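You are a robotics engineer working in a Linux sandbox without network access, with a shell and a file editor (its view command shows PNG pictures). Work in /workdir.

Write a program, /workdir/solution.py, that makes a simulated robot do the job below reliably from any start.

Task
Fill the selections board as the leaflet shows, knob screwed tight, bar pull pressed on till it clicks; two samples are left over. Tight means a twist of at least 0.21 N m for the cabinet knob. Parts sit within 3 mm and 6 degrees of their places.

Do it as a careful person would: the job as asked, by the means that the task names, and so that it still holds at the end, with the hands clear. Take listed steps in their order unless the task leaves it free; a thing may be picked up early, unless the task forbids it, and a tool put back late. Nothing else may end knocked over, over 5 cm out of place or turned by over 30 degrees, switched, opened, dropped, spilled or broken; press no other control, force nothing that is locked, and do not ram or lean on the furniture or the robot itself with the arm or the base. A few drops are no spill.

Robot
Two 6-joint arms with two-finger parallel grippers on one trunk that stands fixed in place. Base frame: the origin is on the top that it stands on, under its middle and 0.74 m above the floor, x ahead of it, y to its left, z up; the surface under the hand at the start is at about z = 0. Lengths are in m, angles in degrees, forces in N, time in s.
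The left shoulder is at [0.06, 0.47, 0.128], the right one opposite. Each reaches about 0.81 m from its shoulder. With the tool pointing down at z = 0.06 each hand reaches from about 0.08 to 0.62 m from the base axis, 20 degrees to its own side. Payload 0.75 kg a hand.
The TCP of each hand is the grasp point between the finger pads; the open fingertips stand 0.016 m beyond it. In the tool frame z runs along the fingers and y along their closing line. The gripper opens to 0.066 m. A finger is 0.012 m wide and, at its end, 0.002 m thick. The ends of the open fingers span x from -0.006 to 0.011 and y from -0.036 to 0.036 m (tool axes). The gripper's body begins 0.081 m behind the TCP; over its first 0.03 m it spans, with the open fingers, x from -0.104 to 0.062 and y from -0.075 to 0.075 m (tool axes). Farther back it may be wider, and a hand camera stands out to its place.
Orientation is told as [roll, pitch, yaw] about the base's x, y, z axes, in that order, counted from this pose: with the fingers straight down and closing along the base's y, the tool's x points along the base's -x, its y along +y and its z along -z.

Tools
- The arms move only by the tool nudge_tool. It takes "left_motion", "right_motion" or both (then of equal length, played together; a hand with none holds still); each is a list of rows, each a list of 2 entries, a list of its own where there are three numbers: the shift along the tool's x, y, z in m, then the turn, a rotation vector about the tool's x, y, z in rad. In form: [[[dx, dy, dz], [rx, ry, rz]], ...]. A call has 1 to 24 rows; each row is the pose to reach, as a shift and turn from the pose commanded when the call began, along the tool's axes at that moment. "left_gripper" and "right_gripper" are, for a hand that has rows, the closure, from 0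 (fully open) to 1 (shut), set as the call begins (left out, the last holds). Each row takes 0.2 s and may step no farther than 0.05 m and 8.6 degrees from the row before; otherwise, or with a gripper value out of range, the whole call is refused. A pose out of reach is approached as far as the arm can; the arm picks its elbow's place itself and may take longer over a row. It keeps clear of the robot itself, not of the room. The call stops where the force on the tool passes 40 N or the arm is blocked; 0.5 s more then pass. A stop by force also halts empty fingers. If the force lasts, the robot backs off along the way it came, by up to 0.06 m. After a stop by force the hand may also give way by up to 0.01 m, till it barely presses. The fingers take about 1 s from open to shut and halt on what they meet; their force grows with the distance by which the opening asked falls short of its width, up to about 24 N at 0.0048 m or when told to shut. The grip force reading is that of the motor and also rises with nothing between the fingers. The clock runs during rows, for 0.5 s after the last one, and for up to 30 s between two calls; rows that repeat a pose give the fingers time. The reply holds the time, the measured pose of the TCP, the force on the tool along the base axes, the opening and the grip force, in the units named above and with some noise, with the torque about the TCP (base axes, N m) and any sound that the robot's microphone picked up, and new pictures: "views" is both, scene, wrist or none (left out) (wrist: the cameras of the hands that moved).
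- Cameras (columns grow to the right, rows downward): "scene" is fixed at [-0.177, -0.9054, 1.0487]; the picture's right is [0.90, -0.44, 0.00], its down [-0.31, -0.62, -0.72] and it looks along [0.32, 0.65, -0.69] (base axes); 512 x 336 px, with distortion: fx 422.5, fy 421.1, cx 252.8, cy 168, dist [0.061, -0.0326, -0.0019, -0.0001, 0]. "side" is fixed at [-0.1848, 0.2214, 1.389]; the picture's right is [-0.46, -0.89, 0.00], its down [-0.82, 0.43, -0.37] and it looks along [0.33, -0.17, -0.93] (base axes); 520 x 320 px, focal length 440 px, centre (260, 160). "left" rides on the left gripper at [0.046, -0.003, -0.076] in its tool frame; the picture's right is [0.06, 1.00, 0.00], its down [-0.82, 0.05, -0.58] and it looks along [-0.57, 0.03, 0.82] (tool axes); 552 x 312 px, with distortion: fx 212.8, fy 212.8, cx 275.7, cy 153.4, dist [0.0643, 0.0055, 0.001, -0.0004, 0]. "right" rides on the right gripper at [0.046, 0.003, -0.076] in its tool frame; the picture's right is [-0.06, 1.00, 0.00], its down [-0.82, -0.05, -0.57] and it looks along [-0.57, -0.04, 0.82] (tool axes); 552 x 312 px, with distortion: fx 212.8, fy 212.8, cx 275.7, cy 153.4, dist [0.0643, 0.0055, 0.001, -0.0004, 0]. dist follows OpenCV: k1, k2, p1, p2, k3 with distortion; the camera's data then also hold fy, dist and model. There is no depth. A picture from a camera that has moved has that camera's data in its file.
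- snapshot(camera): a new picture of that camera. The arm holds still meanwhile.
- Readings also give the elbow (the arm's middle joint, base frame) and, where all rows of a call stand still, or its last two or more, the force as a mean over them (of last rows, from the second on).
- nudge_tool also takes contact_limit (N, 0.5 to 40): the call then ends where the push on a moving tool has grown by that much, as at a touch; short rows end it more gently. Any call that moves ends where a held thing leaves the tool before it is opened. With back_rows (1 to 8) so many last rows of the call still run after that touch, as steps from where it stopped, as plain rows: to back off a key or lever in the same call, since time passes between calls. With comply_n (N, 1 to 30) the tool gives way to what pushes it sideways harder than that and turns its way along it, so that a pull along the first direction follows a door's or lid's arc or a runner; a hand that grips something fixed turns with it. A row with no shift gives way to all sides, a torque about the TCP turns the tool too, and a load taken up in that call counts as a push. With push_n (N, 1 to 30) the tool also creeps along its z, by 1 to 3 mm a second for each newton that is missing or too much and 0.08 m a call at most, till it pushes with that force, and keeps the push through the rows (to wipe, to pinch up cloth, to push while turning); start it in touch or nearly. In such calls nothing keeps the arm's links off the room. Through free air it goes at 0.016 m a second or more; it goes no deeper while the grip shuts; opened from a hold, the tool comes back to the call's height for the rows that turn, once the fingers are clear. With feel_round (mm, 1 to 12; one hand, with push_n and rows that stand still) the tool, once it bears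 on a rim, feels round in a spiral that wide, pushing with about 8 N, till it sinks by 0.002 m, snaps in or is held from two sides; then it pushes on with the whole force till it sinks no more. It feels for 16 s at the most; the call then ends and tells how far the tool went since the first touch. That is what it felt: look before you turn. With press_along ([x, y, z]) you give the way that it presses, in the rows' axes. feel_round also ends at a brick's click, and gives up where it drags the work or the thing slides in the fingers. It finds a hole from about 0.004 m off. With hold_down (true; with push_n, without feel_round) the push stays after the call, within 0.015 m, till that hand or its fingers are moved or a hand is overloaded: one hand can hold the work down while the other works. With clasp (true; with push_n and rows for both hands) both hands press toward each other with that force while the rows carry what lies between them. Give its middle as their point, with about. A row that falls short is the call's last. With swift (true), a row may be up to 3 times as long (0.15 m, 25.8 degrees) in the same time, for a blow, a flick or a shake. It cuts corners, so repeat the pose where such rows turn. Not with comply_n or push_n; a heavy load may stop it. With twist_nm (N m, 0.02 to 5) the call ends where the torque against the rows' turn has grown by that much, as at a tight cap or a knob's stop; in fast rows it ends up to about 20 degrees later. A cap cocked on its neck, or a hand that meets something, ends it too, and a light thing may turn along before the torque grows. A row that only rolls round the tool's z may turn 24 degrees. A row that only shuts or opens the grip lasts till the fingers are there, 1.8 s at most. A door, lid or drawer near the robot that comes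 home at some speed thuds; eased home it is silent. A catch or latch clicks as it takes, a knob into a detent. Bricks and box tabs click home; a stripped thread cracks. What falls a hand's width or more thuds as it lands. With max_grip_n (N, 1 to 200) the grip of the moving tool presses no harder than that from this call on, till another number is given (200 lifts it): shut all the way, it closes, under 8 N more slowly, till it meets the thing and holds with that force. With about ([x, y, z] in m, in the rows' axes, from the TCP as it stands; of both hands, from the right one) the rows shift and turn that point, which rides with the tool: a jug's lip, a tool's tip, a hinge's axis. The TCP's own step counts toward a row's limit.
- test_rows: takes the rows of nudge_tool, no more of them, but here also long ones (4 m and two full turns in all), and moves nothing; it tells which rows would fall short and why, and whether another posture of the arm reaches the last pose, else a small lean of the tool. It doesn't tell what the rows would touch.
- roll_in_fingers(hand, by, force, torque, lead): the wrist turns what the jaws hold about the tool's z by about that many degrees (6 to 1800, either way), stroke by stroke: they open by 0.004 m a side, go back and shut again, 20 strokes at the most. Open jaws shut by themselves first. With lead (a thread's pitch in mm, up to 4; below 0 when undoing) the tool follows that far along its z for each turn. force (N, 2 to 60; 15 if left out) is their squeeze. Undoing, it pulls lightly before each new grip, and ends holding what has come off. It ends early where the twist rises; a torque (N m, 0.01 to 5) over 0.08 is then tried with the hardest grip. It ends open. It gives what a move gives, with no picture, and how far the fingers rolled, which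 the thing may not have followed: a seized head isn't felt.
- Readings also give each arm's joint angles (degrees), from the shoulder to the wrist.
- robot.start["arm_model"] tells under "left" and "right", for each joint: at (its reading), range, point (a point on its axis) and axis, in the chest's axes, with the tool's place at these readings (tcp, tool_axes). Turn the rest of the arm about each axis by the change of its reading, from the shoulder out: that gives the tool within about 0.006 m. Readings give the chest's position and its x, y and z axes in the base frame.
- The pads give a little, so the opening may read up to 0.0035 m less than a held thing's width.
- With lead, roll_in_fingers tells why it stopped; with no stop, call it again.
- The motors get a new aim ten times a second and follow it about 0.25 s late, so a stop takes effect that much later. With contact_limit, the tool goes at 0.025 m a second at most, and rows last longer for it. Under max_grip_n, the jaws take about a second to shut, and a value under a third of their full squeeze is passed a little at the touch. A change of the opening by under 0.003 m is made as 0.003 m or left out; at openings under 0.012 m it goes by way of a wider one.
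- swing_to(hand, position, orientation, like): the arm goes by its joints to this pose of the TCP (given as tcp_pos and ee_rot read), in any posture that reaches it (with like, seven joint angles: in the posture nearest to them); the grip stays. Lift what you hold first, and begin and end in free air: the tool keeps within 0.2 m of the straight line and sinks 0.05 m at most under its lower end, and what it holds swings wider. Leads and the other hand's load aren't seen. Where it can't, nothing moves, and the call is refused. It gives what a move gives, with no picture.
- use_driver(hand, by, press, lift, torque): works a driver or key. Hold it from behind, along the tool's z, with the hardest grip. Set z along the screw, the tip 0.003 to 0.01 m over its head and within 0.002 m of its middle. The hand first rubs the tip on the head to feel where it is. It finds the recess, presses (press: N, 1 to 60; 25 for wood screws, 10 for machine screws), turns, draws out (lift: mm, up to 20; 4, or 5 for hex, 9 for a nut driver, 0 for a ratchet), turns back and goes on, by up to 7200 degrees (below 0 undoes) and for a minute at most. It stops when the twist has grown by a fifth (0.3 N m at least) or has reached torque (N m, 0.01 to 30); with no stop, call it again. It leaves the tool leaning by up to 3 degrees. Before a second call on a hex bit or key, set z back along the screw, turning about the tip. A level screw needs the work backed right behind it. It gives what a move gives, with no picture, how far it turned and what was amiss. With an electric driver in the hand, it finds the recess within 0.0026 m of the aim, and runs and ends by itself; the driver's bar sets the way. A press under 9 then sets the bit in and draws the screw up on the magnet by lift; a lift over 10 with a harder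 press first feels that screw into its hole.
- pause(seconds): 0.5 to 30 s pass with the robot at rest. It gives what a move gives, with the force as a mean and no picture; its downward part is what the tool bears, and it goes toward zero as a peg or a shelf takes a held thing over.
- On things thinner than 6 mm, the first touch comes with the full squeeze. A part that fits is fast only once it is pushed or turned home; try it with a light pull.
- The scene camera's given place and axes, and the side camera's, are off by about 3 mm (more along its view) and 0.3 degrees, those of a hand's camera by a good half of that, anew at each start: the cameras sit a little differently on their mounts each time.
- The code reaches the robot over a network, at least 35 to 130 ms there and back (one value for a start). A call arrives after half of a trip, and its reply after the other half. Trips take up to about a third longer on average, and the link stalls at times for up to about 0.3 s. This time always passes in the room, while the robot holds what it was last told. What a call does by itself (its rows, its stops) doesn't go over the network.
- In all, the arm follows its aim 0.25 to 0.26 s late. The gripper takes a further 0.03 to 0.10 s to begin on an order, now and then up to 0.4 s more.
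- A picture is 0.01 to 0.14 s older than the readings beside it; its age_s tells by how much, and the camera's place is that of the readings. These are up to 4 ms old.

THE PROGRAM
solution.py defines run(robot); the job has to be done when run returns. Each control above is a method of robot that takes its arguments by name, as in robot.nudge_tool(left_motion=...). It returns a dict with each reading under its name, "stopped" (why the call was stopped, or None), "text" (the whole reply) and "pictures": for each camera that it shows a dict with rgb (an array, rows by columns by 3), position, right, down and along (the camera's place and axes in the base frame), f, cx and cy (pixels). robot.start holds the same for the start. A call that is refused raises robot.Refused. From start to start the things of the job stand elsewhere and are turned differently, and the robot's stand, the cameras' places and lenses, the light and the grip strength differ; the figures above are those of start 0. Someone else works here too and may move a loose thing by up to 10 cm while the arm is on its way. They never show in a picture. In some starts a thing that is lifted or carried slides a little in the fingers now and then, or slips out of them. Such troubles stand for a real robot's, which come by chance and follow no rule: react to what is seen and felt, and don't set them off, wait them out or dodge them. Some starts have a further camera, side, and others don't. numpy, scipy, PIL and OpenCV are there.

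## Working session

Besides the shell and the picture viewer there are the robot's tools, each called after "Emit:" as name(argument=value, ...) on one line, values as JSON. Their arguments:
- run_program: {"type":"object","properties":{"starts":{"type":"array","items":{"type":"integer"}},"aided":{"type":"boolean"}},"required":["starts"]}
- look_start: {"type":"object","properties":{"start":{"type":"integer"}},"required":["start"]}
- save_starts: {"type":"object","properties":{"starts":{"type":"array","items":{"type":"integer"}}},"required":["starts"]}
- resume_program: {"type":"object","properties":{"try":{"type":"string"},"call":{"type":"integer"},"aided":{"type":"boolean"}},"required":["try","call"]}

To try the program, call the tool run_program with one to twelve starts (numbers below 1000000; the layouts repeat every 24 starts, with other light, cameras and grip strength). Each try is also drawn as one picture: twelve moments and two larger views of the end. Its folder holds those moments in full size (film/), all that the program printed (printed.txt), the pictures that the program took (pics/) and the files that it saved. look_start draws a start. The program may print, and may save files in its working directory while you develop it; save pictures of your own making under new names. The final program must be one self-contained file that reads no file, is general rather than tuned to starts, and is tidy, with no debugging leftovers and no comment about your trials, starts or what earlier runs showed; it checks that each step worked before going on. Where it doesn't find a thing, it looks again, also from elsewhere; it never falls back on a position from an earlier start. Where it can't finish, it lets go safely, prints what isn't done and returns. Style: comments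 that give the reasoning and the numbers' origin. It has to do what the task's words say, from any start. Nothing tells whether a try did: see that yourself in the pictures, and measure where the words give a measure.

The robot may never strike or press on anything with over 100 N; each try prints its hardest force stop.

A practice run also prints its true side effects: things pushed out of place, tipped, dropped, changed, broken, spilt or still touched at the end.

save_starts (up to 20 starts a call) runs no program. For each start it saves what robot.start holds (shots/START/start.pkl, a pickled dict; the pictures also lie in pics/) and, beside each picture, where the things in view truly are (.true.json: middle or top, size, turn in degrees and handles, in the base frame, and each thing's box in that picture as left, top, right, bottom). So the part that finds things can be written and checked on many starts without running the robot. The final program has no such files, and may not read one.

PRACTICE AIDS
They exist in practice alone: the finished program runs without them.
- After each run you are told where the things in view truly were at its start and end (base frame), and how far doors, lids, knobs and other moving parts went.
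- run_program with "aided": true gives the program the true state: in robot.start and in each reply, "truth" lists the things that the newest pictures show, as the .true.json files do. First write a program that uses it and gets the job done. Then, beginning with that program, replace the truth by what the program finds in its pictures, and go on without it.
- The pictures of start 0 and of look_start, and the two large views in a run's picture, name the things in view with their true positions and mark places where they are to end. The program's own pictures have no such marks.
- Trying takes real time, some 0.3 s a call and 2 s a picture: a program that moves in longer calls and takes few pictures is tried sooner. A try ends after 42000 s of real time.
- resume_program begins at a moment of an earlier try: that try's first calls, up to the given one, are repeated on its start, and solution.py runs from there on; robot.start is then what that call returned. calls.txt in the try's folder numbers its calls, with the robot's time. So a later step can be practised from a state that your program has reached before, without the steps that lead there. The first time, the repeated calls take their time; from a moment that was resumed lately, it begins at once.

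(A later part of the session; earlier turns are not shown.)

```bash
cd /workdir && wc -l src/* && ls dev tmp | head -80
```

```text
   138 src/10_geometry.py
   144 src/20_camera.py
    54 src/25_fingers.py
   146 src/30_board.py
   293 src/40_parts.py
   128 src/45_search.py
   123 src/48_scene.py
   298 src/50_hand.py
   284 src/60_plan.py
   551 src/70_job.py
  2159 total
dev:
ba.py
ba2.py
brd.py
cam.py
common.py
debug.py
e1.py
e2.py
e3.py
e4.py
e5.py
em.py
final.sh
kin.py
layouts.py
lib0.py
lib1.py
load.py
mk.sh
mont.py
res.sh
seat.py
show.py
sum.sh
trk.py
x0.py
x1.py
x2.py
x3.py

tmp:
V.pkl
V2.pkl
a.png
b.png
ck.py
col.pkl
door.png
e1.py
exp.py
f.py
f1.py
f2.py
f3.py
f4.py
f5.py
f6.py
f7.py
h1.py
h2.py
h3.py
h4.py
h5.py
h6.py
h7.py
h8.py
h9.py
k1.py
l.py
l2.py
l3.py
m1.py
m_left_0.png
m_left_1.png
m_right_0.png
m_right_1.png
m_scene_0.png
m_scene_1.png
m_side_0.png
m_side_1.png
o1
o1.txt
o2
o2.txt
o_100,12,12,1.1,13.txt
o_99.4,12.7,12.7,1,12.7.txt
p.py
p1.txt
p2.txt
```

```bash
cd /workdir && cat src/70_job*
```

```text
# --------------------------------------------------------------------------------------
# The job
# --------------------------------------------------------------------------------------
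ORDER = [*RECESSES, "backplate", "knob", "pull"]  # as the leaflet numbers its steps

# The height at which a part meets its recess, stud or pins, and how far below that it counts as
# in: about half of what it sinks by a light push. The knob sinks 4 mm, then its thread holds it up.
ENTRY = {"backplate": (STUD_TOP, 10 * MM), "knob": (STUD_TOP, 1.6 * MM), "pull": (PIN_TOP, 4 * MM),
         **dict.fromkeys(RECESSES, (BOARD_TOP, 2.5 * MM))}

# Poses of the left tool, mirrored for the right one, as x, y, z in the base frame, yaw and lean.
PARK = (0.34, 0.42, 0.25, 0, 0)
FIRST_LOOKS = [(0.22, 0.10, 0.24, -25, 0), (0.20, 0.04, 0.28, -10, 0), (0.26, 0.20, 0.28, -60, 0)]
SURVEY = [(0.30, 0.42, 0.28, 60, 0), (0.44, 0.33, 0.28, 0, 15), (0.40, 0.20, 0.28, -35, 20),
          (0.36, 0.33, 0.28, 0, 5), (0.26, 0.30, 0.28, 0, 0), (0.17, 0.26, 0.28, 0, -5),
          (0.12, 0.23, 0.28, 0, -20), (0.14, 0.24, 0.28, -90, 10), (0.24, 0.24, 0.28, -165, 0)]

# Looks at the board that set the joints' errors apart: the point looked at in mm, the tool's
# yaw, lean and roll, and the camera's distance.
BOARD_LOOKS = [((-20, 40), -70, 15, 0, 0.26), ((-40, 30), -30, 5, 12, 0.22), ((-50, 60), 10, 15, 0, 0.22),
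               ((0, 80), -110, 5, -10, 0.22), ((-40, 60), -70, 25, 15, 0.19),
               ((-40, 90), -45, -5, -12, 0.19), ((20, 60), -90, 0, 10, 0.2)]

STROKE = 276 * DEG  # of the wrist on the knob: three calls of 23 slow rows

# Where to try a part, in mm along the tool's x and y, while it won't go in. The recesses leave
# 0.4 mm a side, and a part's place in the fingers is least certain along x.
OFFSETS = [(0, 0), (0, 0), (0.7, 0), (-0.7, 0), (0, 0.7), (0, -0.7), (1.4, 0), (-1.4, 0)]


def station(hand, x, y, z, yaw, lean):
    return hand.base() @ pose([x, hand.outward * y, z], tool_axes(hand.outward * yaw * DEG, lean * DEG))


def looking(hand, at, yaw, lean, roll, distance):
    """The tool's pose that has a point of the board in the picture's upper part, above the fingers."""
    axes = turn(2, hand.outward * yaw * DEG) @ turn(0, hand.outward * roll * DEG) @ tool_axes(0, lean * DEG)
    eye = apply(hand.mount(), distance * unit(np.array([[0, -0.46, 1]])))[0]
    return pose([at[0] * MM, hand.outward * at[1] * MM, BOARD_TOP] - axes @ eye, axes)


def level_spread(shift, angle):
    """How far off a look at the board may be that has slid by this much, but still lies level."""
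    return np.array([shift, shift, 0.7 * MM, 0.15 * DEG, 0.15 * DEG, angle])


def add_sighting(hand, view, shift, angle):
    """Refine a hand's errors on a picture of the board, taken from about where it thinks."""
    mount, share = fit_fingers(view, hand.camera_read, hand.width)
    if share > 0.6:
        hand.finger_shifts.append((mount - hand.camera_read)[:3, 3])
    camera, information, share = fit_board(view, view.pose, np.repeat([shift, angle], 3),
                                           view.pose[:3, 3] + 0.1 * view.pose[:3, 2])
    if share > 0.6:
        hand.sightings.append((view.joints, camera, information))
        hand.calibrate()
    return share > 0.6


def calibrate(hand):
    """Find the board, and from several looks at it the errors of this arm and its camera."""
    for first in FIRST_LOOKS:
        hand.forget()
        hand.move(hand.arc(station(hand, *first)))
        views = [hand.look()]
        hand.base_guess = inverse(locate_board(views[0], pose()))
        views[0].pose = hand.base_guess @ views[0].pose
        if not add_sighting(hand, views[0], 12 * MM, 2.5 * DEG):
            continue
        for look in BOARD_LOOKS:
            goal = looking(hand, *look)
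            if hand.reaches(goal) > 4 * DEG:
                hand.move(hand.arc(goal))
                views.append(hand.look())
                doubt = 3 if len(hand.sightings) < 4 else 1
                add_sighting(hand, views[-1], doubt * 2 * MM, doubt * 0.5 * DEG)
        log('calibrated', hand.side, hand.calibrate(), hand.base()[:3, 3] * 1000)  #D
        if (hand.calibrate() < 2).sum() >= 5:  # residuals in units of their expected size
            for view in views:
                view.pose = hand.tool_at(view.joints) @ hand.mount()
            hand.table = table_colour(views)
            return
    raise Trouble(f"the {hand.side} hand's camera does not find the board")


class Job:
    def __init__(self, robot):
        self.hands = [Hand(robot, side) for side in ("left", "right")]
        self.scene = self.planner = None
        self.surveys = 0
        self.done = []

    def prepare(self):
        for hand in self.hands[::-1]:
            hand.move(hand.arc(station(hand, *PARK)))
        for hand in self.hands:
            calibrate(hand)
            hand.move(hand.arc(station(hand, *PARK)))
        self.scene = Scene(self.hands)
        self.planner = Planner(self.scene, self.hands)
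        self.survey()

    # ---- getting about ----
    def travel(self, hand, goal, must=False):
        path = self.planner.route(hand, goal) or must and self.planner.route(hand, goal, must=True)
        if not path:
            raise Trouble(f"the {hand.side} arm finds no clear way")
        hand.move(path)

    def park(self, hand):
        if np.linalg.norm(difference(station(hand, *PARK), hand.aim)) > 0.01:
            self.travel(hand, station(hand, *PARK), True)

    def make_way(self, hand):
        for other in self.hands:
            if other is not hand:
                self.park(other)

    def possible(self, hold):
        """Whether the hand can get to a hold, and to the poses round it that an approach may aim at."""
        self.make_way(hold.hand)
        around = [shifted(hold.tool, [x, y, -3 * MM]) for x, y in rectangle(7 * MM, 7 * MM)]
        return self.planner.route(hold.hand, above(hold.tool, way=hold.way), around) is not None

    def withdraw(self, hand, opening):
        """Open, and draw back along the fingers."""
        hand.open(opening)
        hand.lift(-hand.aim[:3, 2])
        if hand.adrift:
            hand.regain()

    # ---- looking ----
    def survey(self):
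        """Look over the whole table with both hands, each time from slightly different places."""
        views = []
        vary = np.array([15 * MM, 15 * MM, 0, 20, 0]) * np.sin(self.surveys * np.array([2, 4, 0, 2, 0]))
        self.surveys += 1
        for hand in self.hands:
            self.make_way(hand)
            hand.open()
            for look in SURVEY:
                path = self.planner.route(hand, station(hand, *(look + vary)))
                if path is None: log('survey skips', hand.side, look)  #D
                if path is not None:
                    hand.move(path)
                    views.append(hand.look())
        self.scene.read_survey(views)
        log_survey(self.scene)  #D

    def find_board(self):
        """Find the board from above, in case it has been moved by more than a close look can follow."""
        for hand in self.hands:
            self.make_way(hand)
            for look in FIRST_LOOKS:
                path = self.planner.route(hand, station(hand, *look))
                if path is None:
                    continue
                hand.move(path)
                view = hand.look()
                for guess in (self.scene.board, locate_board(view, hand.base())):
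                    camera, _, share = fit_board(view, inverse(guess) @ view.pose, level_spread(12 * MM, 3 * DEG),
                                                 np.zeros(3), self.scene.seated())
                    log('find board', mmd(difference(view.pose @ inverse(camera), self.scene.board)), share)  #D
                    if share > 0.6:
                        self.scene.board = view.pose @ inverse(camera)
                        return
        raise Trouble("the board is not to be seen")

    def sight_loose(self, hand, part, reach):
        """Find a part anew near where it was. Returns the tool's pose at the picture."""
        view = hand.look()
        tilted = abs(part.pose[2, :3]).max() < np.cos(2 * DEG)
        found, score = fit_resting(part, [view], part.pose, reach, 3 * DEG * tilted)
        log('loose', part.name, mmd(difference(found, part.pose)), round(score, 2), fit=(part.name, found))  #D
        if score < 0.7 * FOUND:  # one close look has shade and fingers in it; bare table gives under 0.4
            raise Trouble(f"the {part.name} is not where it was")
        part.pose = found
        return view.tool

    def sight_held(self, hand, view):
        """Measure how the part sits in the fingers. The pads leave it free only in their plane."""
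        part, expected = hand.held, view.tool @ hand.first_grip
        pads = view.tool @ pose(PAD - 4 * MM * UP)
        spread = np.array([2 * MM, 0.5 * MM, 2 * MM, 0.5 * DEG, 3 * DEG, 0.7 * DEG])
        # Over its backplate the knob's outline is brass on brass, but its bevels show well.
        creases = part.name == "knob"
        last = match_edges(part, [view], expected, pads, spread, view.tool @ hand.grip, creases=creases)
        # A wider search finds a part that has slid. Shadows can mislead it, so it has to do better.
        slid = search_edges(part, [view], last[0], pads, spread * [1.25, 0, 1.5, 0, 1.3, 0])
        slid = match_edges(part, [view], expected, pads, spread, slid, creases=creases)
        merits = [edge_and_colour_scores(part, [view], T, T[None])[0] for T in (last[0], slid[0])]
        hand.grip = inverse(view.tool) @ (slid[0] if merits[1] > merits[0] + 0.02 else last[0])
        log('  held', mmd(difference(hand.grip, hand.first_grip)), np.array(merits), np.array([last[1], slid[1]]), fit=(part.name, view.tool @ hand.grip))  #D
        if max(last[1], slid[1]) > 0.8:
            return
        # With so much of its outline unexplained, it may have tipped right over between the pads.
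        for angle in (-30 * DEG, 30 * DEG):
            tipped = search_edges(part, [view], stepped(expected, pads, [0, 0, 0, 0, angle, 0]), pads,
                                  spread * [1.5, 0, 1.5, 0, 2.7, 0])
            tipped, share = match_edges(part, [view], tipped, pads, spread)
            if (share > 0.9 and np.linalg.norm(difference(tipped, expected)[3:]) > 18 * DEG
                    and edge_and_colour_scores(part, [view], tipped, tipped[None])[0] > max(merits)):
                hand.grip = inverse(view.tool) @ tipped
                raise Trouble(f"the {part.name} has tipped in the fingers")

    def sight_board(self, view, part, at, fresh):
        """Measure the board's pose near a part's seat, past that part at its pose at.

        The board is loose, and an arm's errors differ from place to place."""
        board = self.scene.board
        if fresh:
            board = flat_pose(*board[:2, 3], 0, yaw_of(board))
        blockers = self.scene.seated() + [(part.body, inverse(board) @ at)]
        for doubt in (4, 12) if fresh else (1, 4, 12):
            camera, _, share = fit_board(view, inverse(board) @ view.pose, level_spread(doubt * MM, doubt / 4 * DEG),
                                         self.scene.seat(part)[:3, 3], blockers)
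            log('  board', doubt, mmd(difference(view.pose @ inverse(camera) @ self.scene.seat(part), self.scene.seat(part))), round(share, 2))  #D
            if share > 0.5:
                self.scene.board = view.pose @ inverse(camera)
                return
        raise Trouble("the board does not show as expected")

    def sight_seated(self, hand, part, height=0.0):
        """Whether a part that the hand has just left is at its seat, or this high over it.

        One look cannot tell a part that is high from one that is near, so it takes two."""
        scene, seat = self.scene, above(self.scene.seat(part), height)
        views, start = [], hand.aim
        for step in np.array([[0, 0, 0], [70, 0, -15], [25, 60, -15], [25, -60, -15]]) * MM:
            if views:
                path = self.planner.route(hand, start @ pose(step))
                if path is None:
                    continue
                hand.move(path)
            view = hand.look()
            self.sight_board(view, part, scene.board @ seat, True)
            view.pose = inverse(scene.board) @ view.pose
            views.append(view)
            log('  at', fit=(part.name, scene.board @ seat)); DATA[-1]['in_board'] = view.pose  #D
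            if len(views) == 2:
                break
        sunk = BOARD_TOP - RECESS_FLOOR if part.name in RECESSES else 1 * MM
        spread = np.array([1.5 * MM, 1.5 * MM, 3 * MM, 4 * DEG, 4 * DEG, DEG * (part.period > 0)])
        fits = []
        for guess in (seat, match_colour(part, views, above(seat, 2 * MM), seat, spread)[0]):
            found, share = match_edges(part, views, guess, guess, spread, sunk=sunk)
            fits.append((share + colour_scores(part, views, found, found[None])[0], found))
            log('  fit', mmd(difference(found, seat)), round(share, 2), round(fits[-1][0], 2))  #D
        score, found = max(fits, key=lambda fit: fit[0])
        rise, aside = part.off(found, seat)
        log('seated', part.name, mmd(difference(found, seat)), round(score, 2), 'rise', round(rise * 1000, 1), truth(part.name), fit=(part.name, scene.board @ found))  #D
        if score < FOUND:
            part.seated = False
            raise Trouble(f"the {part.name} has not stayed at its place")
        part.pose = scene.board @ found
        # A part that has caught on a recess's rim is 6 mm high there.
        return rise < 3.5 * MM and aside < 2.5 * MM

    # ---- handling ----
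    def take(self, part, hold):
        """Pick a part up. Tells False if it lies so differently that the plan no longer holds."""
        hand, grasp = hold.hand, hold.grasp
        part.pose = hold.pose
        hand.open(hold.opening)
        self.travel(hand, above(hold.tool, way=hold.way))
        # First with the fingertips 6 mm over the part, which somebody may have moved meanwhile.
        hover = (apply(part.pose, part.body.corners)[:, 2].max() + 6 * MM
                 - apply(hold.tool, finger_points(hold.opening))[:, 2].min())
        descent = Descent(hand, hold.way)
        descent.rehearse(above(hold.tool, hover + 4 * MM, hold.way))
        self.sight_loose(hand, part, 7 * MM)
        change = difference(part.pose, hold.pose)
        if np.linalg.norm(change[:2]) > 8 * MM or np.linalg.norm(change[3:]) > 8 * DEG:
            hand.lift(hold.way)
            return False
        descent.rehearse(above(part.pose @ grasp.tool, hover, hold.way), 1.5 * MM, 3)
        for _ in range(4):
            descent.rehearse(part.pose @ grasp.tool)
            tool = self.sight_loose(hand, part, 1.5 * MM)
            miss = difference(inverse(tool) @ part.pose, inverse(grasp.tool))
            if np.linalg.norm(miss[:3]) < 1.8 * MM:
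                break
        log('take', part.name, hand.side, mmd(miss), descent.count)  #D
        if np.linalg.norm(miss[:3]) > 4 * MM:
            raise Trouble(f"the fingers do not get down round the {part.name}")
        hand.shut()
        if not -4 * MM < hand.width - part.width < 1.5 * MM:
            raise Trouble(f"the fingers have not got hold of the {part.name}")
        # Shutting has centred and squared the part between the pads.
        hand.grip = hand.first_grip = moved(inverse(grasp.tool), miss * [1, 0, 1, 0, 1, 0])
        hand.held, hand.source = part, hold
        hand.source.pose = part.pose
        log('way out', self.planner.way_out(hand) * 1000)  #D
        hand.lift(hold.way, self.planner.way_out(hand))
        return True

    def put(self, hold):
        """Set the held part down on the table."""
        hand, part = hold.hand, hold.hand.held
        # A part that has slid or tipped is set on its lowest corner, from where it settles by itself.
        goal = hold.pose @ inverse(hand.first_grip)
        goal = above(goal, part.lowest(hold.pose) - part.lowest(goal @ hand.grip))
        self.travel(hand, above(goal, way=hold.way))
        descent = Descent(hand, hold.way)
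        descent.rehearse(above(goal, 12 * MM, hold.way), MM, 3)
        descent.to(above(goal, -3 * MM))  # far from the board, heights are known to about 3 mm
        part.pose = hold.pose
        log('put', part.name, mmd(difference(hand.tool @ hand.grip, hold.pose)))  #D
        self.withdraw(hand, hold.opening)

    def set_in(self, hold):
        """Bring the held part into its recess, or onto its stud or pins, and let it go.

        Returns how high over its seat it was left."""
        hand, part, scene = hold.hand, hold.hand.held, self.scene
        seat = pose(scene.seat(part)[:3, 3], (inverse(scene.board) @ hold.pose)[:3, :3])
        entry, depth = ENTRY[part.name][0] - seat[2, 3], ENTRY[part.name][1]
        # With the backplate any lower, the fingertips would touch the door.
        lowest = 3 * MM if part.name == "backplate" else -2 * MM

        def goal(height, offset=(0, 0)):
            return scene.board @ above(seat, height) @ inverse(hand.grip) @ pose([*offset, 0])

        def height():
            return (inverse(scene.board) @ hand.tool @ hand.grip)[2, 3] - seat[2, 3]

        def measure(fresh):
            view = hand.look()
            self.sight_held(hand, view)
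            self.sight_board(view, part, view.tool @ hand.grip, fresh)
            return view.tool

        self.travel(hand, goal(entry + 25 * MM))
        measure(True)
        descent = Descent(hand)
        descent.rehearse(goal(entry + 8 * MM))
        for offset in np.array(OFFSETS) * MM:
            # Rehearse to 3 mm over the entry until the part arrives true, then go on down.
            for _ in range(4):
                descent.to(goal(entry + 3 * MM, offset))
                tool = measure(False)
                descent.learn(tool)
                miss = difference(tool @ hand.grip, goal(entry + 3 * MM, offset) @ hand.grip)
                log(' hover', mmd(miss))  #D
                if (np.hypot(*miss[:2]) < 0.5 * MM and abs(miss[2]) < MM
                        and (abs(miss[5]) < 0.3 * DEG or not part.period)):
                    break
            unloaded, aim = hand.force[2], goal(entry - 2 * MM, offset)
            descent.to(aim)
            log('landed', mmd(difference(hand.tool @ hand.grip, goal(entry) @ hand.grip)), hand.force, unloaded)  #D
            for _ in range(16):
                if hand.force[2] > unloaded + 8 or height() < lowest or hand.push(aim, 2 * MM):
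                    break
            log('pushed', part.name, mmd(difference(hand.tool @ hand.grip, goal(entry) @ hand.grip)), hand.force, hand.heard)  #D
            view = hand.look()
            self.sight_held(hand, view)  # a part that has caught may have slid up in the fingers
            log_true(self, hand, view, part, scene.board @ above(seat, entry))  #D
            rise, aside = part.off(hand.tool @ hand.grip, scene.board @ seat)
            log('  rise', round((rise - entry) * 1000, 1), round(aside * 1000, 1))  #D
            if rise < entry - depth and aside < 3 * MM:
                if part.name == "knob":
                    for _ in range(3):
                        hand.roll(FIRST_TURN / 3, 8 * DEG)
                left = max(height(), 0)
                part.pose = scene.board @ above(seat, left)
                self.withdraw(hand, hold.opening)
                return left
            # A fast lift swerves, and would drag the board if the part is in after all.
            for _ in range(12):
                if height() > entry + 2 * MM or hand.push(aim, -3 * MM):
                    break
            if hand.adrift:
                hand.regain()
        raise Trouble(f"the {part.name} does not go into its place")

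    def bring(self, part):
        """Take a part to its seat, by way of the table where it needs a new grip."""
        for _ in range(6):
            if part.pose is None:
                raise Trouble(f"the {part.name} is not to be seen")
            taking, giving, final = self.planner.next_move(part, self.possible)
            hand = taking.hand
            log('plan', part.name, taking.hand.side, round(taking.cost, 1), 'lean', lean_of(taking.tool), lean_of(giving.tool), 'open', mmd([taking.opening, giving.opening]), final, taking.hand.joints_for(np.array([taking.tool, giving.tool])).ravel() // DEG)  #D
            if not self.take(part, taking):
                continue
            if not final:
                self.put(giving)
                continue
            self.sight_held(hand, hand.look())
            hand.heard = ""
            height = self.set_in(giving)
            # The knob and the pull stay high until they are made fast.
            if self.sight_seated(hand, part, height * (part.name in ("knob", "pull"))):
                part.seated = True
                return
        raise Trouble(f"the {part.name} is no nearer to its place")

    # ---- making fast ----
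    def hover_over(self, part, hold, descent, height):
        """Bring a hand to this height over its hold on a seated part, and move the hold with the board."""
        hand, board = hold.hand, self.scene.board
        self.make_way(hand)
        hand.open(hold.opening)
        self.travel(hand, above(hold.tool, height + 20 * MM))
        self.sight_board(hand.look(), part, board @ self.scene.seat(part), True)
        hold.tool = self.scene.board @ inverse(board) @ hold.tool
        descent.rehearse(above(hold.tool, height), 0.7 * MM, 3)

    def press(self, part):
        """Press on a seated part's middle with the shut fingers till it snaps."""
        # The fingertips lie across the pull's bar, so that they cannot slip off it.
        hold = self.planner.best_at_seat(part, [Grasp([0, 0, part.height / MM], tool_axes(90 * DEG))])
        hand, hold.opening, descent = hold.hand, 0.0, Descent(hold.hand)
        self.hover_over(part, hold, descent, 14 * MM)
        descent.to(above(hold.tool, 4 * MM))
        hand.heard, start = "", hand.aim
        for _ in range(30):
            # The arm yields about 1 mm for each newton. A push fit takes up to 25 N, and friction
            # adds to the reading; at that force only the steering goes on.
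            stopped = hand.push(hold.tool, 2 * MM * (hand.force[2] < 33))
            log(' press', mmd(difference(hand.tool, hold.tool)), hand.force, hand.heard)  #D
            if stopped or "snap" in hand.heard:
                break
        hand.move(hand.line(start, 5 * MM) + hand.line(above(start), 10 * MM, start))
        if hand.adrift:
            hand.regain()
        hand.open()
        return hand

    def run_down(self, hand, twists):
        """One stroke on the knob. Tells whether it has turned stiff; else its twists are noted.

        A stop comes 0.3 s late, so the stroke is slow, and the grip so light that it slips
        rather than wrench the thread."""
        for _ in range(3):
            stopped = hand.roll(STROKE / 3, 4 * DEG, twist_nm=0.1)
            log(' stroke', stopped, round(hand.twist, 3), hand.width, hand.force, truth('knob'))  #D
            if stopped or hand.twist > np.median(twists) + 0.12:
                return True
            twists.append(hand.twist)
        return False

    def last_turn(self, hand, friction):
        """Turn the knob on in small steps. Tells whether it came up tight."""
        twists = [0.0]
        for _ in range(60):
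            hand.roll(0.7 * DEG, DEG)
            twists.append(hand.twist - friction)
            if min(twists[-2:]) > 0.33:  # a single reading can be 0.1 N m too high
                break
        log(' twists', friction, np.array(twists))  #D
        # A weak grip slips before that mark. This is still well over the 0.21 N m asked for.
        return np.minimum(twists[1:], twists[:-1]).max() > 0.27

    def screw_tight(self, knob):
        hold = self.planner.best_at_seat(knob, grasps(knob))
        hand, descent = hold.hand, Descent(hold.hand)
        hold.tool = hold.tool @ flat_pose(0, 0, 0, -STROKE / 2 - hand.wound(hold.tool))
        stiff, twists = False, [0.06]  # about what the wrist's own friction reads as
        for _ in range(20):  # it has about 5 mm to go, at 1 mm a turn
            self.hover_over(knob, hold, descent, 28 * MM)
            descent.rehearse(above(hold.tool, 2.5 * MM), MM, 3)
            log(' regrip', mmd(difference(hand.tool, hold.tool)))  #D
            hand.shut(200 if stiff else 12)
            if not -4.5 * MM < hand.width - knob.width < 1.5 * MM:
                raise Trouble("the fingers have not got hold of the knob")
            tight = stiff and self.last_turn(hand, max(np.median(twists), 0.06))
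            stiff = not stiff and self.run_down(hand, twists)
            log(' after', mmd(difference(hand.tool, hold.tool)), truth('knob'))  #D
            self.withdraw(hand, hold.opening)
            if tight:
                return hand
        raise Trouble("the knob turns without coming tight")

    def make_fast(self, part):
        if part.name == "knob":
            if not self.sight_seated(self.screw_tight(part), part):
                raise Trouble("the knob is tight but not down on its backplate")
        elif part.name == "pull" and not any("snap" in hand.heard for hand in self.hands):
            hand = self.press(part)
            if "snap" not in hand.heard:
                raise Trouble("the pull has not clicked")
            if not self.sight_seated(hand, part):
                raise Trouble("the pull has clicked but does not sit right")

    # ---- the whole ----
    def let_go(self):
        """Put back whatever is held, and bring both hands clear."""
        for hand in self.hands:
            if hand.held:
                hand.regain()
                try:
                    self.put(hand.source)
                except Trouble:
                    self.set_down(hand)
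            elif hand.aim[2, 3] < 0.1 or hand.adrift:
                hand.open(hand.width + 12 * MM)
                hand.regain()
                hand.play(hand.line(highest(hand, hand.aim, max(hand.aim[2, 3] + 30 * MM, 70 * MM)), 10 * MM))
        for hand in self.hands:
            self.park(hand)

    def set_down(self, hand):
        """As a last resort, lower what is held till it touches something, and leave it there."""
        while hand.held and (hand.tool @ hand.grip)[2, 3] > 0:
            if hand.play(hand.line(above(hand.aim, -15 * MM), 3 * MM), contact_limit=12):
                break
        self.withdraw(hand, hand.width + 12 * MM)

    def take_stock(self, part):
        """After a trouble, find out anew where things are."""
        self.let_go()
        self.find_board()
        if part.seated:
            hold = self.planner.best_at_seat(part, grasps(part))
            hold.hand.open()
            self.travel(hold.hand, above(hold.tool, 50 * MM))
            self.sight_seated(hold.hand, part, 2 * MM)
        else:
            self.survey()

    def fit(self, part):
        for attempt in range(6):
            try:
                if attempt:
                    self.take_stock(part)
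                if not part.seated:
                    self.bring(part)
                self.make_fast(part)
                self.done.append(part.name)
                return
            except Trouble as trouble:
                log('TROUBLE', trouble, truth(part.name))  #D
                print(f"{part.name}: {trouble}")
        raise Trouble(f"the {part.name} could not be fitted, and the later steps have to wait for it")


def run(robot):
    job = Job(robot)
    try:
        job.prepare()
        for name in ORDER:
            job.fit(job.scene.parts[name])
    except Trouble as trouble:
        print(f"Giving up: {trouble}")
    try:
        job.let_go()
    except Trouble as trouble:
        print(f"The hands are not clear: {trouble}")
    left = [name for name in ORDER if name not in job.done]
    print("Not done: " + ", ".join(left) if left else "The board is filled.")
```

```bash
cd /workdir && cat src/45_search* src/48_scene*
```

```text
# --------------------------------------------------------------------------------------
# Finding things in a set of pictures
# --------------------------------------------------------------------------------------
# The leaflet is an A3 sheet that leans back by 27 degrees on a prop. Its frame has the origin
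# under the middle of the sheet's lower edge; the body is the whole tent.
LEAFLET_WIDTH, LEAFLET_SLOPE = 0.42, np.array([0.132, 0.0, 0.265])
LEAFLET = Body(stack((rectangle(0.193, LEAFLET_WIDTH) + [0.0965, 0], 0),
                     (rectangle(2 * MM, LEAFLET_WIDTH) + LEAFLET_SLOPE[:2], LEAFLET_SLOPE[2])),
               spacing=10 * MM)

CELL = 3 * MM
PLAN = np.stack(np.meshgrid(np.arange(-0.42, 0.44, CELL), np.arange(-0.68, 0.68, CELL),
                            indexing="ij"), axis=-1)


def paint_hull(plan, points, value):
    cells = np.round((points[:, :2] - PLAN[0, 0])[:, ::-1] / CELL).astype(np.int32)
    cv2.fillConvexPoly(plan, cv2.convexHull(cells), float(value))


def locate_leaflet(views):
    """The leaflet's pose, from where white paper meets the table, and how well that shows."""
    slope, across = unit(LEAFLET_SLOPE), np.linspace(-0.2, 0.2, 30)
    rising = np.linspace(0.01, 0.2, 14)
    border = np.vstack([np.c_[0 * across, across, 0 * across]]
                       + [rising[:, None] * slope + [0, side * LEAFLET_WIDTH / 2, 0] for side in (-1, 1)])
    inward = np.repeat([slope, [0, 1, 0], [0, -1, 0]], [30, 14, 14], axis=0)
    guess = flat_pose(0.19, 0, 0, 0)  # only the middle of the search, which spans the whole table
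    papers = [view.chances["marble"] + view.chances["ash"] for view in views]

    def score(steps, number):
        poses = moved(guess, steps @ np.eye(6)[[0, 1, 5]])
        depth = max(3 * MM, 20 * MM * 0.6**number)
        sums, counts = np.zeros((2, len(steps), len(border)))
        for view, paper in zip(views, papers):
            inner, outer = (view.project(apply(poses, border + k * depth * inward)) for k in (1, -1))
            clear = view.clear(inner) & view.clear(outer)
            sums += (sample(paper, inner) - sample(paper, outer)) * clear
            counts += clear
        return (sums / (counts + 0.5)).mean(axis=1)

    step = evolve(score, np.array([0.06, 0.1, 12 * DEG]), 8, 2500, 400)
    return moved(guess, step @ np.eye(6)[[0, 1, 5]]), score(step[None], 8)[0]


def hide(view, body, T):
    """Mask the pixels that a body covers."""
    local = apply(inverse(view.pose) @ T, body.points)
    uv = view.pixels(local[local[:, 2] > 0.2 * np.linalg.norm(local, axis=1)])
    if len(uv):
        cv2.fillConvexPoly(view.hidden, cv2.convexHull(np.round(uv).astype(np.int32)), 1)


def worth(view, points):
    """How well a view shows these places: near and from above is best."""
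    sight = view.pose[:3, 3] - points
    distance = np.linalg.norm(sight, axis=-1)
    return view.clear(view.project(points)) * np.clip(sight[..., 2] / distance, 0, 1) ** 3 / distance


def plan_maps(views, colours, heights):
    """The chance of each colour over the table's plan, at these heights, as all views see it."""
    points = np.dstack([PLAN, np.broadcast_to(heights, PLAN.shape[:2])])
    sums, total = dict.fromkeys(colours, 0.0), 0.3
    for view in views:
        uv, weight = view.project(points), worth(view, points)
        total = total + weight
        for colour in colours:
            sums[colour] = sums[colour] + weight * sample(view.chances[colour], uv)
    return {colour: np.float32(sums[colour] / total) for colour in colours}


def plan_matches(part, rest, chance, free, count):
    """The free places and the yaws at which the part's plan best rings a patch of this chance."""
    period = part.period if rest[2, 2] > 0.5 else 2 * np.pi
    half = int(part.body.radius / CELL) + 6
    yaws, responses = np.arange(0, max(period, 1e-3) - 1e-6, 12 * DEG), []
    for yaw in yaws:
        inside = np.zeros((2 * half + 1, 2 * half + 1), np.uint8)
        for corners in part.body.pieces:
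            cells = apply(flat_pose(0, 0, 0, yaw) @ rest, corners)[:, 1::-1] / CELL + half
            cv2.fillConvexPoly(inside, cv2.convexHull(np.round(cells * 16).astype(np.int32)), 1, shift=4)
        ring = cv2.dilate(inside, cv2.getStructuringElement(cv2.MORPH_ELLIPSE, (9, 9))) - inside
        # The ring counts double, so that the border of a large patch, such as an arm, is no match.
        kernel = np.float32(inside / inside.sum() - 2 * (ring / ring.sum()))
        responses.append(cv2.filter2D(chance, -1, kernel) * free)
    response, which, matches = np.max(responses, axis=0), np.argmax(responses, axis=0), []
    while len(matches) < count and response.max() > 0.1:
        cell = np.unravel_index(response.argmax(), response.shape)
        matches.append((PLAN[cell], yaws[which[cell]]))
        response[np.linalg.norm(PLAN - PLAN[cell], axis=-1) < 35 * MM] = 0
    return matches


def hole_shows(part, views, T):
    """From 0 to 1, how clearly the middle of a part's top is darker than its surroundings."""
    rings = [np.c_[regular(across, 12), np.full(12, part.height)] for across in (3 * MM, 17 * MM)]
    contrasts = []
    for view in views:
        uv = view.project(apply(T, np.array(rings)))
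        if view.clear(uv).all():
            inner, outer = sample(view.opponents, uv)[..., 0]
            contrasts.append(1 - inner.min() / (np.percentile(outer, 25) + 0.02))
    return np.clip((np.mean(contrasts) - 0.1) / 0.2, 0, 1) if contrasts else 0.5


def fit_resting(part, views, T, reach, tilt=0.0):
    """The pose within about reach of T of a part at rest, and a score from 0 to 2."""
    frame = pose(apply(T, part.body.middle[None])[0])
    yaw = 0.0 if part.period == 0 and T[2, 2] > 0.5 else 6 * DEG
    # In a single view, colour alone cannot tell a part that is high from one that is near.
    rise = 1.5 * MM * (len(views) > 1) + 0.02 * tilt
    T, _ = match_colour(part, views, T, frame, np.array([reach, reach, rise, tilt, tilt, yaw]))
    frame = pose(apply(T, part.body.middle[None])[0])
    T, share = match_edges(part, views, T, frame, np.array([4 * MM, 4 * MM, 3 * MM, tilt, tilt, yaw]))
    score = share + colour_scores(part, views, T, T[None])[0]
    if part.name in ("backplate", "knob", "yellow") and T[2, 2] > 0.5:  # alike but for the plate's hole
        score -= 0.6 * abs(hole_shows(part, views, T) - (part.name == "backplate"))
    return T, score


def best_views(views, at, count=4):
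    """The views that show the surroundings of a place best."""
    ring = at + np.c_[regular(50 * MM, 8), np.zeros(8)]
    worths = np.array([worth(view, ring).mean() for view in views])
    return [views[k] for k in np.argsort(-worths)[:count] if worths[k] > 0.25 * worths.max()]


# --------------------------------------------------------------------------------------
# The scene: where everything is. Poses are told in the frame that the board had at first.
# --------------------------------------------------------------------------------------
BOARD_SLAB = Body(prism(rectangle(*BOARD_SIZE), BOARD_TOP), spacing=8 * MM)
DOOR = Body(prism(DOOR_RIM, DOOR_TOP), spacing=5 * MM)
STUD_AND_PINS = Body(prism(STUD + regular(6 * MM, 4), STUD_TOP),
                     *(prism(PINS + [x, 0] + regular(6 * MM, 4), PIN_TOP) for x in (-POST, POST)))

# The robot's own fixed pieces: a mast, and a foot and turret per arm. The foot is a low plate,
# but the controller keeps the hand out of the space over it up to the turret.
MAST = Body(prism(regular(0.105, 12), 0.04), prism(regular(0.07, 12), 0.5), spacing=10 * MM)
ARM_FOOT = Body(prism(regular(0.204, 8), 0.09), prism(regular(0.1, 12), 0.17), spacing=10 * MM)

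FOUND = 1.0  # the score of fit_resting from which a part counts as seen; a good view gives 1.6


class Scene:
    def __init__(self, hands):
        self.parts = make_parts()
        self.board = pose()
        self.leaflet = None
        # The arms' ideas of the base differ by up to 15 mm; each one's holds best beside its own foot.
        self.robot = [(MAST, hands[0].base())] + [
            (ARM_FOOT, hand.base() @ pose(hand.chain.shoulder * [1, 1, 0])) for hand in hands]
        self.footholds = []  # where things have been seen to stand on the table
        self.inland = np.zeros(PLAN.shape[:2])  # each cell's distance from anything but sure table

    def seat(self, part):
        """Where a part belongs, in the board's own frame."""
        if part.name in RECESSES:
            return pose([*np.array(RECESSES[part.name][0]) * MM, RECESS_FLOOR])
        return pose({"backplate": [*STUD, STUD_FOOT], "knob": [*STUD, STUD_FOOT + 10 * MM],
                     "pull": [*PINS, DOOR_TOP]}[part.name])

    def seated(self):
        """The bodies that are on the board for good, with their poses in its frame."""
        return [(part.body, self.seat(part)) for part in self.parts.values() if part.seated]

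    def board_bodies(self):
        return [(body, self.board @ T) for body, T in
                [(BOARD_SLAB, pose()), (DOOR, pose()), (STUD_AND_PINS, pose())] + self.seated()]

    def obstacles(self, but=None):
        loose = [(part.body, part.pose) for part in self.parts.values()
                 if part.pose is not None and not part.seated and part is not but]
        leaflet = [] if self.leaflet is None else [(LEAFLET, self.leaflet)]
        return self.robot + self.board_bodies() + loose + leaflet

    def plan_heights(self, bodies):
        """The height of the tallest of these bodies over each cell of the plan."""
        heights = np.zeros(PLAN.shape[:2], np.float32)
        pieces = [apply(T, corners) for body, T in bodies for corners in body.pieces]
        for corners in sorted(pieces, key=lambda corners: corners[:, 2].max()):
            paint_hull(heights, corners, corners[:, 2].max())
        return heights

    def read_survey(self, views):
        """Find the leaflet and all loose parts anew in pictures that cover the table."""
        leaflet, score = locate_leaflet(views)
        if score > 0.3:
            self.leaflet = leaflet
        tall = self.robot + ([] if self.leaflet is None else [(LEAFLET, self.leaflet)])
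        if self.leaflet is not None:
            for view in views:
                hide(view, LEAFLET, self.leaflet)  # it has pictures of the parts on it
        support = self.plan_heights([entry for entry in self.board_bodies() if entry[0] is not STUD_AND_PINS])
        loose = [part for part in self.parts.values() if not part.seated]
        chances = plan_maps(views, {part.colour for part in loose} | {"table"}, support + 16 * MM)
        free = self.plan_heights(tall) == 0
        taken = [apply(self.board @ T, body.middle[None])[0] for body, T in self.seated()]
        candidates = []
        for part in loose:
            part.pose = None
            for rest in part.rests:
                for at, yaw in plan_matches(part, rest, chances[part.colour], free, 5):
                    candidates += self.tries_at(part, views, flat_pose(*at, 0, yaw) @ rest, support)
        # The best matches go first, and two parts never share a place.
        for score, part, T in sorted(candidates, key=lambda entry: -entry[0]):
            middle = apply(T, part.body.middle[None])[0]
            if score > FOUND and part.pose is None and all(
                    np.linalg.norm(middle - other) > 14 * MM for other in taken):
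                part.pose = T
                part.score = score  #D
                taken.append(middle)
        self.candidates = candidates  #D
        self.map_table(chances["table"])

    def map_table(self, chance):
        """The floor can have the table's colour, so the table is sure only between what stands on it."""
        self.footholds += [T[:3, 3] for _, T in self.obstacles()]
        between = np.zeros(PLAN.shape[:2], np.uint8)
        paint_hull(between, np.array(self.footholds), 1)
        known = cv2.dilate(self.plan_heights(self.obstacles()), np.ones((13, 13), np.uint8)) > 0
        table = known | (cv2.blur(chance, (5, 5)) > 0.35)
        self.inland = between * CELL * cv2.distanceTransform(np.uint8(table), cv2.DIST_L2, 5)

    def free_places(self, part):
        """Places on the table with room for a part, well away from its edges, and that room."""
        free = np.uint8(self.plan_heights(self.obstacles(part)) == 0)
        room = np.minimum(CELL * cv2.distanceTransform(free, cv2.DIST_L2, 5), self.inland - 40 * MM)
        room = room[::8, ::8] - np.linalg.norm(part.body.corners[:, :2], axis=1).max()
        return PLAN[::8, ::8][room > 10 * MM], room[room > 10 * MM]

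    def tries_at(self, part, views, T, support):
        """Fits of a part near T: level on the table, and at any height and tilt on the board."""
        middle = apply(T, part.body.middle[None])[0]
        near = np.linalg.norm(PLAN - middle[:2], axis=-1) < 20 * MM
        under = support[near]
        starts = [shifted(T, UP * under[abs(under - height) < 6 * MM].max())
                  for height in np.unique(np.round(under, 2))]
        if np.ptp(under) > 10 * MM:  # it may have slid off the step and lean against it
            uphill = unit((under - under.mean()) @ PLAN[near])
            leaning = moved(T, [0, 0, 0, *30 * DEG * np.cross([*uphill, 0], UP)], middle)
            starts += [shifted(leaning, UP * (under.min() - part.lowest(leaning)))]
        tries = []
        for start in starts:
            chosen = best_views(views, apply(start, part.body.middle[None])[0])
            found, score = fit_resting(part, chosen, start, 4 * MM, 8 * DEG if under.any() else 0)
            # A wrong shape fits by sinking into the table; a right one is within 2 mm of it.
            tries.append((score - (min(part.lowest(found), 0) / (10 * MM)) ** 2, part, found))
        return tries
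```

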